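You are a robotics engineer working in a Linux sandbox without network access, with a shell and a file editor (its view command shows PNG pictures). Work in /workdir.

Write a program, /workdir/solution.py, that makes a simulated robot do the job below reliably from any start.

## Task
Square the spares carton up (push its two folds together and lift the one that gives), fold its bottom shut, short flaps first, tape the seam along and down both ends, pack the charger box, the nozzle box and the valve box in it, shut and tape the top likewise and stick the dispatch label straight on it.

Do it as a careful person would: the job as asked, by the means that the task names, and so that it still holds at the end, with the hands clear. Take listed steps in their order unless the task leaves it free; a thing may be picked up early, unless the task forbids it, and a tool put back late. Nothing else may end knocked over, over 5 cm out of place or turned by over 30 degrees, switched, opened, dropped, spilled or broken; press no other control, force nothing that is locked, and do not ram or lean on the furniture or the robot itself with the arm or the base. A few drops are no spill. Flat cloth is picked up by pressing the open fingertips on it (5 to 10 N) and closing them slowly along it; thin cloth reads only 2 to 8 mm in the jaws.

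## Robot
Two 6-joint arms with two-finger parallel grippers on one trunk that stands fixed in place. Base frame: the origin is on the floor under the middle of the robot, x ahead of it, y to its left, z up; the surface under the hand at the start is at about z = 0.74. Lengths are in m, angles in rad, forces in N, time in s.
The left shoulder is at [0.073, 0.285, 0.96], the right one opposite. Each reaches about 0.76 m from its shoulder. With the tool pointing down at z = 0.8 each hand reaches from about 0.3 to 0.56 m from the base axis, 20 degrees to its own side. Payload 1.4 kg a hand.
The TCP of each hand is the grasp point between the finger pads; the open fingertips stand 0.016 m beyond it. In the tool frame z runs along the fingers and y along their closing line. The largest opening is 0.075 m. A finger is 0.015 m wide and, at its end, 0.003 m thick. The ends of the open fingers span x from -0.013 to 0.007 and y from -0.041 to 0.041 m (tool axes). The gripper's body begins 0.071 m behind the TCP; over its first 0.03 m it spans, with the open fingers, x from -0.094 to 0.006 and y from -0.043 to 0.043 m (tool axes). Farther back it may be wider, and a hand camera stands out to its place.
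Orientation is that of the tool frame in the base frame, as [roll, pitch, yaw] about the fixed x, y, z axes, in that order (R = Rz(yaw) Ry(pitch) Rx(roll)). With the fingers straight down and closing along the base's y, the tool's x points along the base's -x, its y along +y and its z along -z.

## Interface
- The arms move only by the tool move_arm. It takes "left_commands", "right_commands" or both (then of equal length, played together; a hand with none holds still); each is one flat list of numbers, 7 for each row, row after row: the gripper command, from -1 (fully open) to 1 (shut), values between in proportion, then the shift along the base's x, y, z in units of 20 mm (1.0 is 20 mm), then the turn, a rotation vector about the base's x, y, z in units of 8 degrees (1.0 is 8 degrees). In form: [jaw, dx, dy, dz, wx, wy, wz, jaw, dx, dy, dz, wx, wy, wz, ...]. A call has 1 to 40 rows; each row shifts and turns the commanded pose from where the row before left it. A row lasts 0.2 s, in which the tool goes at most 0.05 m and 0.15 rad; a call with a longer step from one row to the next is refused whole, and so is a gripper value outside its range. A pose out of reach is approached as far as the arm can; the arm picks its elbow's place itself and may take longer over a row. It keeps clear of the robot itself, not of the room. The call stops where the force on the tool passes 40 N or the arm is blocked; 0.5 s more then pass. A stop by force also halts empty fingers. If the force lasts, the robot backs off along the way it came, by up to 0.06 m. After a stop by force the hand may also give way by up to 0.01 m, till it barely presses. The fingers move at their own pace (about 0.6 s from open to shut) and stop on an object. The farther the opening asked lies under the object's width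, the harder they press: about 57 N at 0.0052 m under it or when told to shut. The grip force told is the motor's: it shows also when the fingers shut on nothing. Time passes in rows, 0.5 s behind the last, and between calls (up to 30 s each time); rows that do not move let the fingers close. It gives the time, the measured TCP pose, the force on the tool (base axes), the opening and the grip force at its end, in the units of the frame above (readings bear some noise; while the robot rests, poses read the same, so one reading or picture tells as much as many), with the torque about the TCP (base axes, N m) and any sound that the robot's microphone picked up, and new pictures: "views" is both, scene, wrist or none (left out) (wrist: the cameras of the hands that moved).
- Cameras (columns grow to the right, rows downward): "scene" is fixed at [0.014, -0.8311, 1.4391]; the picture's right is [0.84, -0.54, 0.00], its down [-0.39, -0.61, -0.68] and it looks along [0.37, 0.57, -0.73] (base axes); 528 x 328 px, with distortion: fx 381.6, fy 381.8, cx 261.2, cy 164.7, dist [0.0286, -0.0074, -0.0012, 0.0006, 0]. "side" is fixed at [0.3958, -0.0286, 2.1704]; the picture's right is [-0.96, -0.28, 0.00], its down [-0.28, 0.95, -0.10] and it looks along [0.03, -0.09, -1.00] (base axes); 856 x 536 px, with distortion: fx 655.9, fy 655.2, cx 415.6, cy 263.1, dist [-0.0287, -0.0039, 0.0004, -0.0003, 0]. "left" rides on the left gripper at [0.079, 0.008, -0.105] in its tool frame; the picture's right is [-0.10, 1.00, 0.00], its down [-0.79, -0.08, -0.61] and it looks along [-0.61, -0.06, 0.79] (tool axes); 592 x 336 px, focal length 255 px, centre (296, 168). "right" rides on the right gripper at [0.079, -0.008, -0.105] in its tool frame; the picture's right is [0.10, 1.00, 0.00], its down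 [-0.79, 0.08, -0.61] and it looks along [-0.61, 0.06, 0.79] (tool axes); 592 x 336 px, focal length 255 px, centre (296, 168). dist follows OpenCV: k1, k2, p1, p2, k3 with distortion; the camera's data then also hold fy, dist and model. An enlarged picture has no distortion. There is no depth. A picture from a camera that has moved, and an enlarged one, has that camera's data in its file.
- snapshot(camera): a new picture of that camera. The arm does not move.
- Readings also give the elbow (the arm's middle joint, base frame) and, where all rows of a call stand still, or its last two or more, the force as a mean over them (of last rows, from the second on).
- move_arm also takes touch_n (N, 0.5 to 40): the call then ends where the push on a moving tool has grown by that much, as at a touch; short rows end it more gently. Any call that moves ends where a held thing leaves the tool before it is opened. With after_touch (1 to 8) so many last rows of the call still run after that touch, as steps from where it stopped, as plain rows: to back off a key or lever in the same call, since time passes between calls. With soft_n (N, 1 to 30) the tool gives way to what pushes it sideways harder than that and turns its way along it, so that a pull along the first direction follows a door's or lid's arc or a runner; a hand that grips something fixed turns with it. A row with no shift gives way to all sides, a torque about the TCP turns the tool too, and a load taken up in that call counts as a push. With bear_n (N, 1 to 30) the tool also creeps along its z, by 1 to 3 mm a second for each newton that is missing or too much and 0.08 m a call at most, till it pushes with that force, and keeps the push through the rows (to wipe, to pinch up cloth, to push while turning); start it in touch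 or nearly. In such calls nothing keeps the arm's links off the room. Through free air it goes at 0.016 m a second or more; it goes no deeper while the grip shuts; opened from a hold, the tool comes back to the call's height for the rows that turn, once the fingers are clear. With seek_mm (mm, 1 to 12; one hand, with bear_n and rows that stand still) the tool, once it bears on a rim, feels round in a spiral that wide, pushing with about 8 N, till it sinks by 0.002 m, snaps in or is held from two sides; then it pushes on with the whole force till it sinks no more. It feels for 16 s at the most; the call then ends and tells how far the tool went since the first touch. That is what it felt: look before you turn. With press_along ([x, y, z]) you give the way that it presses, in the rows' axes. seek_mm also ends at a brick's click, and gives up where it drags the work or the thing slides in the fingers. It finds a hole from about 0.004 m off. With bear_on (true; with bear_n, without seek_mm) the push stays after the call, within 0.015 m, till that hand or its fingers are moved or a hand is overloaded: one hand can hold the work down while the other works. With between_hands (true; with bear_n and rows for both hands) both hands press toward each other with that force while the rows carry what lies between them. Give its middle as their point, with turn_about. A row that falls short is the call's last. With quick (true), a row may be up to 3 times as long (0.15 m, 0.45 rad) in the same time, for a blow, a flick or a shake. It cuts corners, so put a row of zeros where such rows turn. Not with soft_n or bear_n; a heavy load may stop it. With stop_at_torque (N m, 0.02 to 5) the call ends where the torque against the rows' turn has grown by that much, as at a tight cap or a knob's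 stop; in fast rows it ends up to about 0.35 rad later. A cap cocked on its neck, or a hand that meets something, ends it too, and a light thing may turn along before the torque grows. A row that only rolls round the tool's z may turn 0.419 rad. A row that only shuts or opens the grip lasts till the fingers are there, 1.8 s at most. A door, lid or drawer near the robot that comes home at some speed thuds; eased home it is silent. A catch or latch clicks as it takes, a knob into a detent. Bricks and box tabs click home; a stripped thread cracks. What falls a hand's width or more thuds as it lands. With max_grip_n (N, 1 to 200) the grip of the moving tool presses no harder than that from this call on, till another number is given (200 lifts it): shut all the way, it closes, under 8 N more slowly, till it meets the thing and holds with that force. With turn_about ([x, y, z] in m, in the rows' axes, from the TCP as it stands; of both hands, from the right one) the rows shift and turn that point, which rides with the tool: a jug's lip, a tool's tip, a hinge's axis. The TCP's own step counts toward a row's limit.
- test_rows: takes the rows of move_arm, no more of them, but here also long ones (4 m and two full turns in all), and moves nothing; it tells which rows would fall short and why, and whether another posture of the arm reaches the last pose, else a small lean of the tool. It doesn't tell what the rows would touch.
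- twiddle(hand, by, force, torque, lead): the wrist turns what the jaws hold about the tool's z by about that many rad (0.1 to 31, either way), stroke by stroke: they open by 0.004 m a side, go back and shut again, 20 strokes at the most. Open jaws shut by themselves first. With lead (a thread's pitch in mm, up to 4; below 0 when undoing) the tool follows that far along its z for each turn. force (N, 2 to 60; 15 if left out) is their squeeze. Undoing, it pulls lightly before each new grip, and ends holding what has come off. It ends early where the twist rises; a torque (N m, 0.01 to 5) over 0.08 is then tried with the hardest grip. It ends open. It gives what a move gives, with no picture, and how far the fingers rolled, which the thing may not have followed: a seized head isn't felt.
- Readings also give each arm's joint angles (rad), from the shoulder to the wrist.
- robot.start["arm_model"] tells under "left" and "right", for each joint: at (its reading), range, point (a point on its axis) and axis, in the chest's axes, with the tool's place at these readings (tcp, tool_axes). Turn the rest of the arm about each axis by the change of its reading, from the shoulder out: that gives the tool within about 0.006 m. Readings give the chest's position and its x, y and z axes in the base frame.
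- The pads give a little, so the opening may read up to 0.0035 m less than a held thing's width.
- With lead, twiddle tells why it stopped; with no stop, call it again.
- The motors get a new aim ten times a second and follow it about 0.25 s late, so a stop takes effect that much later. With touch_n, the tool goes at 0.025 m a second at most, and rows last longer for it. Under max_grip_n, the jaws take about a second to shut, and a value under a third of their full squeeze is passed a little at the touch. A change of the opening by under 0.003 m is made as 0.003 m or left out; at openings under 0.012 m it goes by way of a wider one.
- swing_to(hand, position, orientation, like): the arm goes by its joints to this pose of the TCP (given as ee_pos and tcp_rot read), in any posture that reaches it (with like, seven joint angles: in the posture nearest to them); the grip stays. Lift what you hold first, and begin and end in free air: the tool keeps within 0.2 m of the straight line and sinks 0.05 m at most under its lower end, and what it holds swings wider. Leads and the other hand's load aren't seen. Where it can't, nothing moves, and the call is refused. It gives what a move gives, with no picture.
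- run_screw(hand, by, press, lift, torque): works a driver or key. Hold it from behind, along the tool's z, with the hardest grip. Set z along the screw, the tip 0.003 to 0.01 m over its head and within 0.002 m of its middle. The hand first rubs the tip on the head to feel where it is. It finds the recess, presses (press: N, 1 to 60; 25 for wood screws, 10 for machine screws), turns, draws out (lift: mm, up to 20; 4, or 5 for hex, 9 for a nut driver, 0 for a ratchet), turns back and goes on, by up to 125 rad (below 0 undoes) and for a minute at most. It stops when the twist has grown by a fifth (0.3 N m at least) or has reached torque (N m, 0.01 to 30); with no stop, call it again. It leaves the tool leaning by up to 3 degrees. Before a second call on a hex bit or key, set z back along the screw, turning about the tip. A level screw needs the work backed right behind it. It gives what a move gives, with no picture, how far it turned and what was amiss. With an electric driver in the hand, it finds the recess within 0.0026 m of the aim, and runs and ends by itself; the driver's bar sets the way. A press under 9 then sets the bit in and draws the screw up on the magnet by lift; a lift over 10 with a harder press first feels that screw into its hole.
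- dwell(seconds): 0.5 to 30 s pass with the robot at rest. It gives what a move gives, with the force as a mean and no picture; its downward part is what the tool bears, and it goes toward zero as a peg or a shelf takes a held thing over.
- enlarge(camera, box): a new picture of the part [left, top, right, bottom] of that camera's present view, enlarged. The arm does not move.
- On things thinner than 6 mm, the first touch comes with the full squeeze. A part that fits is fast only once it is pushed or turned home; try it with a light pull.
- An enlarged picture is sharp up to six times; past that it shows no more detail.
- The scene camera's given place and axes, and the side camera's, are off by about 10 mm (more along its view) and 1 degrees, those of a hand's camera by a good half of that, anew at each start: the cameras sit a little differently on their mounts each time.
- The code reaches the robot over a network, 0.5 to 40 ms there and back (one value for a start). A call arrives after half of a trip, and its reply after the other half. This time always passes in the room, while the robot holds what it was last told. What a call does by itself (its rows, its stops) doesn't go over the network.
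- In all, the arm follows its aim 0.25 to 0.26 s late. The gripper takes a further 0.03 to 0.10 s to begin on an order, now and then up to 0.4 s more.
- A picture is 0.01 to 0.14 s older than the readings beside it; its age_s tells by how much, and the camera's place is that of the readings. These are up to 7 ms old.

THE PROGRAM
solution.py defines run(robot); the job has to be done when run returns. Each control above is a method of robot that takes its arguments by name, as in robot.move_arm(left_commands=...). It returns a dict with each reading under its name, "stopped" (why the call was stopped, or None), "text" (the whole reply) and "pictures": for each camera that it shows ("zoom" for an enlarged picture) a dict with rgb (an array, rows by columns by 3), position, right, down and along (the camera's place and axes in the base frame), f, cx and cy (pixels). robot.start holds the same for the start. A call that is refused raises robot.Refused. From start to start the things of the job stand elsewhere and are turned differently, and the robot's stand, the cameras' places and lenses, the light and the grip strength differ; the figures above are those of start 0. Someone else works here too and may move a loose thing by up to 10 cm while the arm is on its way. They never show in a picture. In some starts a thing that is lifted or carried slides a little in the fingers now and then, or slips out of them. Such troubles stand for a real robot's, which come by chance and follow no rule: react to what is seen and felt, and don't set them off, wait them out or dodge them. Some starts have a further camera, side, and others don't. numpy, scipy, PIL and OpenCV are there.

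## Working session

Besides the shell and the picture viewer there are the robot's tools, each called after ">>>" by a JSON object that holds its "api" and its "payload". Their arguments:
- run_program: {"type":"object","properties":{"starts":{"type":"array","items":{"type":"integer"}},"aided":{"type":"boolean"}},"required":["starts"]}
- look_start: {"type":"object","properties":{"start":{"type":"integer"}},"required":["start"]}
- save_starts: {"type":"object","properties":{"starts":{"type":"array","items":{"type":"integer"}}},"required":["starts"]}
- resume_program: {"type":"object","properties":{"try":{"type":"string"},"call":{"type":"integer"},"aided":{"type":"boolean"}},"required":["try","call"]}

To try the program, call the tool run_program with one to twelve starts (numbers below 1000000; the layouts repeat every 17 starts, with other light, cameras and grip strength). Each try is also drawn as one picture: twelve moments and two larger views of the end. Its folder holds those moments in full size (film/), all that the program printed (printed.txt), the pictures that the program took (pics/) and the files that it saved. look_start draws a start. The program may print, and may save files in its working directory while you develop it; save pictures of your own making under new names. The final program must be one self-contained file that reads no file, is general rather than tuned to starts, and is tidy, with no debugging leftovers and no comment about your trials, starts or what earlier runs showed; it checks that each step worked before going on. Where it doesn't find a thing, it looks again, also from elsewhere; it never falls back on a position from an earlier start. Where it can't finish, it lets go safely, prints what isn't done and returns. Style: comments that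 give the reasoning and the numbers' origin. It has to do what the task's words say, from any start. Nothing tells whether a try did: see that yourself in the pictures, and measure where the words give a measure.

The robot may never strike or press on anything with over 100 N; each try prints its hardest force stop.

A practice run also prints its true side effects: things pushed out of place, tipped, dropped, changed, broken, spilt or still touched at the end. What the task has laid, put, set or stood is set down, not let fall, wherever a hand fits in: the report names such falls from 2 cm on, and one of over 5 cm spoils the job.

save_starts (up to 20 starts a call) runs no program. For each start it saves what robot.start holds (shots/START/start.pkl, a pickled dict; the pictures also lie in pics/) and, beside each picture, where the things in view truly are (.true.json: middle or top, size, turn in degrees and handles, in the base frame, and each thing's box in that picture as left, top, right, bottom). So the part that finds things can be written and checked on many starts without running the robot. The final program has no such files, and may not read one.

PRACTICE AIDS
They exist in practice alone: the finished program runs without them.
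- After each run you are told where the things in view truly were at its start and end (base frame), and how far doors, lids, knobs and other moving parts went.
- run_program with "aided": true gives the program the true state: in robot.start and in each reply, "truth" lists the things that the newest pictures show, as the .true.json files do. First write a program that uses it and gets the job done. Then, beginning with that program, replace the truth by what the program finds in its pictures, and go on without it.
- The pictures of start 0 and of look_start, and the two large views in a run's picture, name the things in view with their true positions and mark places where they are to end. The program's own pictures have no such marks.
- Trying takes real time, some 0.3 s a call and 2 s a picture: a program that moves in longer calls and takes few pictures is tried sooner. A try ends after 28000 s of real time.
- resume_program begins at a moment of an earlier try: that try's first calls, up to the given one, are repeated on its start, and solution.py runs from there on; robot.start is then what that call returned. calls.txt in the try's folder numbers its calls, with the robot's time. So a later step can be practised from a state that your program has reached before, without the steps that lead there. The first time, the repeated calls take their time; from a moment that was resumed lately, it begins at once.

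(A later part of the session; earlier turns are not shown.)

>>> {"api": "resume_program", "payload": {"try": "runs/031_start10", "call": 175, "aided": true}}

```text
start 10: the program ran to its end; ended at 249 s after 25 calls; force stops 0; side effects: spares carton back bottom is still touched; spares carton front bottom is still touched; spares gun is still touched; picture: runs/032_start10/film.png
truly, at the start (base frame, m): spares carton middle [0.445, -0.135, 0.742], turned -90.0 degrees; charger box middle [0.581, 0.213, 0.76], turned -68.0 degrees; spares carton inside top [0.4, -0.135, 0.828], turned -90.0 degrees; nozzle box middle [0.454, 0.089, 0.756], turned -167.0 degrees; valve box middle [0.403, 0.227, 0.758], turned -20.0 degrees; dispatch label middle [0.58, 0.07, 0.815], turned -90.0 degrees; spares carton front bottom flap middle [0.351, -0.135, 0.742], turned to 0.0 degrees (shut 90.0, open 0.0); spares carton left bottom flap middle [0.355, -0.1, 0.749], turned to 0.0 degrees (shut 90.0, open 0.0); spares carton back bottom flap middle [0.351, -0.305, 0.752], turned to 0.0 degrees (shut 90.0, open 0.0); spares carton left wall middle [0.445, -0.1, 0.749], turned to 2.0 degrees (shut 90.0, open 0.0); spares carton back wall middle [0.445, -0.305, 0.752], turned to 178.0 degrees (shut 90.0, open 0.0); spares carton front top flap middle [0.539, -0.135, 0.742], turned to 0.0 degrees (shut 90.0, open 0.0); spares carton left top flap middle [0.535, -0.1, 0.749], turned to 0.0 degrees (shut 90.0, open 0.0); spares carton back top flap middle [0.539, -0.305, 0.752], turned to 0.0 degrees (shut 90.0, open 0.0); label feeder middle [0.606, 0.07, 0.777], turned -90.0 degrees; red tape gun middle [0.479, -0.576, 0.769], turned 10.0 degrees
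truly, at the end (base frame, m): spares carton middle [0.352, -0.237, 0.876], turned -64.0 degrees; charger box middle [0.581, 0.213, 0.76], turned -68.0 degrees; spares carton inside top [0.43, -0.198, 0.921], turned -64.0 degrees; nozzle box middle [0.454, 0.089, 0.756], turned -167.0 degrees; valve box middle [0.403, 0.227, 0.758], turned -20.0 degrees; dispatch label middle [0.58, 0.07, 0.815], turned -90.0 degrees; spares carton back bottom flap middle [0.47, -0.18, 0.927], turned to 90.3 degrees (shut 90.0, open 0.0); spares carton front bottom flap middle [0.391, -0.218, 0.927], turned to 90.3 degrees (shut 90.0, open 0.0); spares carton right bottom flap middle [0.466, -0.269, 0.923], turned to 90.0 degrees (shut 90.0, open 0.0); red tape gun middle [0.462, -0.285, 1.084], turned -136.0 degrees; spares carton left bottom flap middle [0.395, -0.129, 0.923], turned to 90.0 degrees (shut 90.0, open 0.0); spares carton back wall middle [0.509, -0.161, 0.876], turned to 90.6 degrees (shut 90.0, open 0.0); spares carton right wall middle [0.485, -0.308, 0.876], turned to 89.4 degrees (shut 90.0, open 0.0); spares carton left wall middle [0.376, -0.09, 0.876], turned to 89.4 degrees (shut 90.0, open 0.0); spares carton back top flap middle [0.507, -0.162, 0.783], turned to 2.2 degrees (shut 90.0, open 0.0); spares carton right top flap middle [0.485, -0.308, 0.787], turned to -0.1 degrees (shut 90.0, open 0.0)
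truly, parts that move: spares carton front bottom flap turns from 90 (shut) to 0 (open) degrees: 0 at the start, 0 to 90.3 on the way, 90.3 at the end; spares carton left bottom flap turns from 90 (shut) to 0 (open) degrees: 0 at the start, 0 to 90 on the way, 90 at the end; spares carton back bottom flap turns from 90 (shut) to 0 (open) degrees: 0 at the start, 0 to 90.3 on the way, 90.3 at the end; spares carton left wall turns from 90 (shut) to 0 (open) degrees: 2 at the start, 2 to 89.6 on the way, 89.4 at the end; spares carton back wall turns from 90 (shut) to 0 (open) degrees: 178 at the start, 90.4 to 178 on the way, 90.6 at the end; spares carton front top flap turns from 90 (shut) to 0 (open) degrees: 0 at the start, 0 to 0.2 on the way, 0.2 at the end; spares carton left top flap turns from 90 (shut) to 0 (open) degrees: 0 at the start, 0 to 1.2 on the way, 1.2 at the end; spares carton back top flap turns from 90 (shut) to 0 (open) degrees: 0 at the start, 0 to 2.7 on the way, 2.2 at the end
```

```bash
cd /workdir; dev/l 2 170
```

```text
/workdir/runs/032_start10 5
[175 226s] start roller s -162 w 27 z -50 lean -39 push lead 0.6 w -0.9 z -0.9 left z -6.6
[176 230s]  l [ 0.436 -0.216  0.938] err [-6  8 -8] deg [2. 2. 1.] F [-2  3  8] w39.9 q [ 0.94  0.96  0.73  0.58  1.55 -0.03]
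[178 232s] trim r [ 0.559 -0.451  1.031] err [-3  1  1] deg [-0.8  0.3  0.1] F [-4  2 -6] w21.7 q [-0.57  0.61  1.19  0.61  0.48 -0.25]
[180 232s] T pre c:[0.353, -0.237, 0.876] y-64 t90 bbf:88.8 fbf:88.4 rbf:89.7 red tape gun:[0.544, -0.447, 0.971] y129 t84 lbf:89.7 bw:90.4 rw:89.6 lw:89.6 btf:2.4 ftf:0.
[180 232s] pre roller s -159 w -4 z -45 lean -29 push lead -0.3 w 1.2 z 0.9 left z -10.4
[181 234s] press roller s -134 w -4 z -47 lean -30 push lead 2.9 w 0.9 z 0.6 left z -10.4
[182 236s] up roller s -135 w -4 z -22 lean -30 push lead 1.9 w 0.8 z 0.8 left z -10.4
[183 236s] T  c:[0.353, -0.237, 0.876] y-64 t90 bbf:89.4 fbf:89.0 rbf:89.7 red tape gun:[0.535, -0.428, 0.993] y129 t84 lbf:89.7 bw:90.4 rw:89.6 lw:89.6 btf:2.4 rtf:-0.1
[184 237s] up roller s -134 w -4 z -0 lean -30 push lead 1.9 w 0.7 z 0.7 left z -10.4
[185 237s] T  c:[0.353, -0.237, 0.876] y-64 t90 bbf:89.6 fbf:89.2 rbf:89.7 red tape gun:[0.534, -0.428, 1.015] y129 t84 lbf:89.7 bw:90.4 rw:89.6 lw:89.6 btf:2.4 rtf:-0.1
[186 238s] up roller s -113 w -9 z 30 lean -33 push lead -0.0 w 1.2 z 1.4 left z -10.3
[187 238s] T  c:[0.352, -0.237, 0.876] y-64 t90 bbf:90.1 fbf:89.7 rbf:89.9 red tape gun:[0.524, -0.413, 1.039] y130 t83 lbf:89.9 bw:90.6 rw:89.4 lw:89.4 btf:2.2 rtf:-0.1
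[188 240s] up roller s -111 w -9 z 51 lean -33 push lead -0.0 w 0.7 z 1.3 left z -10.3
[189 240s] T  c:[0.352, -0.237, 0.876] y-64 t90 bbf:90.1 fbf:89.7 rbf:89.9 red tape gun:[0.523, -0.413, 1.06] y130 t83 lbf:89.9 bw:90.6 rw:89.4 lw:89.4 btf:2.2 rtf:-0.1
[191 240s] T above c:[0.352, -0.237, 0.876] y-64 t90 bbf:90.1 fbf:89.7 rbf:89.9 red tape gun:[0.523, -0.412, 1.06] y130 t83 lbf:89.9 bw:90.6 rw:89.4 lw:89.4 btf:2.2 rtf:-
[191 240s] above roller s -111 w -9 z 51 lean -33 push lead -0.0 w 0.7 z 1.3 left z -10.3
[194 244s] T over c:[0.352, -0.237, 0.876] y-64 t90 bbf:90.1 fbf:89.7 rbf:89.9 red tape gun:[0.504, -0.365, 1.091] y151 t83 lbf:89.9 bw:90.6 rw:89.4 lw:89.4 btf:2.2 rtf:-
[194 244s] over roller s -105 w -4 z 41 lean -9 push lead 0.4 w 1.1 z 0.2 left z -10.2
[197 247s] T over2 c:[0.352, -0.237, 0.876] y-64 t90 bbf:90.1 fbf:89.7 rbf:89.9 red tape gun:[0.474, -0.308, 1.099] y-112 t83 lbf:89.9 bw:90.6 rw:89.4 lw:89.4 btf:2.2 rtf
[197 247s] over2 roller s -78 w -4 z 33 lean 7 push lead 0.6 w 1.5 z -1.0 left z -10.2
[200 248s] T down c:[0.352, -0.237, 0.876] y-64 t90 bbf:90.3 fbf:90.3 rbf:90.0 red tape gun:[0.462, -0.285, 1.084] y-136 t84 lbf:90.0 bw:90.6 rw:89.4 lw:89.4 btf:2.2 rtf:
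[200 248s] down roller s -41 w -6 z 18 lean 3 push lead 1.8 w 2.5 z -7.9 left z -10.2
```

View /workdir/pics/sheet.png

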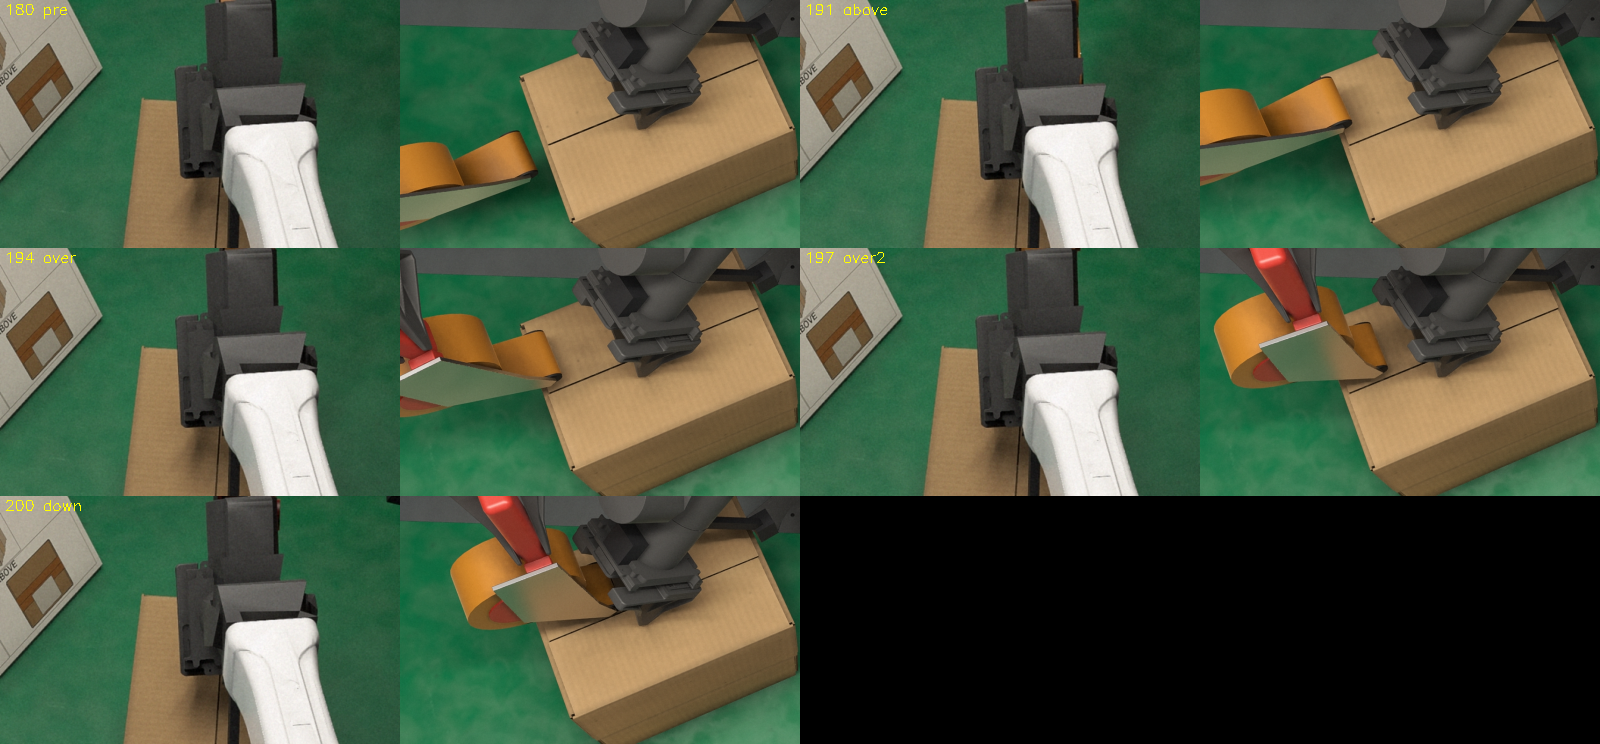

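```bash
cd /workdir; ls; wc -l dev/*.py; cat solution.py
```

```text
dev
pics
runs
shots
solution.py
start0
  148 dev/base.py
   45 dev/calfit.py
   43 dev/calfit2.py
   52 dev/camfit.py
   17 dev/dry.py
   26 dev/fiterr.py
   33 dev/fitkin.py
   29 dev/geom.py
   38 dev/kin.py
   26 dev/layouts.py
   17 dev/ortho.py
  239 dev/rig2.py
   23 dev/search1.py
   24 dev/search2.py
   25 dev/search3.py
   23 dev/search4.py
   30 dev/search5.py
   14 dev/sheet.py
   16 dev/survey.py
   14 dev/t1.py
  882 total
import sys; sys.path.insert(0,'/workdir/dev')
from rig2 import *
def run(robot):
    g=Rig2(robot,10,'/workdir/runs/031_start10/state_175.pkl')
    c=A(.431,-.199); yaw=-63; hz=.928; u,w=axes(yaw); lead=-u; top=A(*c,.93)
    gp,T=g.mem['grip']; T=rot(Y,D(7.7))@T; g.mem['grip']=(gp+A(-.004,0,0),T); g.fpt['right']=T.T@(ROLLER-gp)
    tshow(g,c,yaw,'start')
    def P(s,dz,lam,F=None): return (*guntool(g,top+lead*s+Z*dz,gunR(lead,lam)),1,np.zeros(3) if F is None else F)
    def Lh(du,F,up=0): return (*tipose(top+u*du+Z*(0.006+up),lR(yaw,8,50)),jawfor(0.04),-Z*F)
    def sh(n): g.shot(n,top-lead*.06,.13); tshow(g,c,yaw,n)
    g.move(left=[Lh(-.05,1,.008),Lh(.04,1,.008),Lh(.04,10)],v=0.04)
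    g.move(right=P(-.16,-0.045,-30),v=0.08,quiet=True); g.trim('right'); sh('pre')
    g.move(right=[P(-.138,-.045,-30),P(-.1355,-.045,-30,lead*3)],v=0.03,hold=2,quiet=True); tshow(g,c,yaw,'press')
    for dz in(-.02,.0,.02,.04):
        g.move(right=P(-.1355,dz,-30,lead*2),v=0.03,quiet=True); tshow(g,c,yaw,'up'); cstate(g)
    sh('above')
    g.move(right=P(-.10,.04,-10),v=0.03,w=.3,quiet=True); sh('over')
    g.move(right=P(-.07,.03,5),v=0.03,w=.3,quiet=True); sh('over2')
    g.move(right=P(-.06,.012,5,lead*3-Z*5),v=0.03,quiet=True); sh('down')
```

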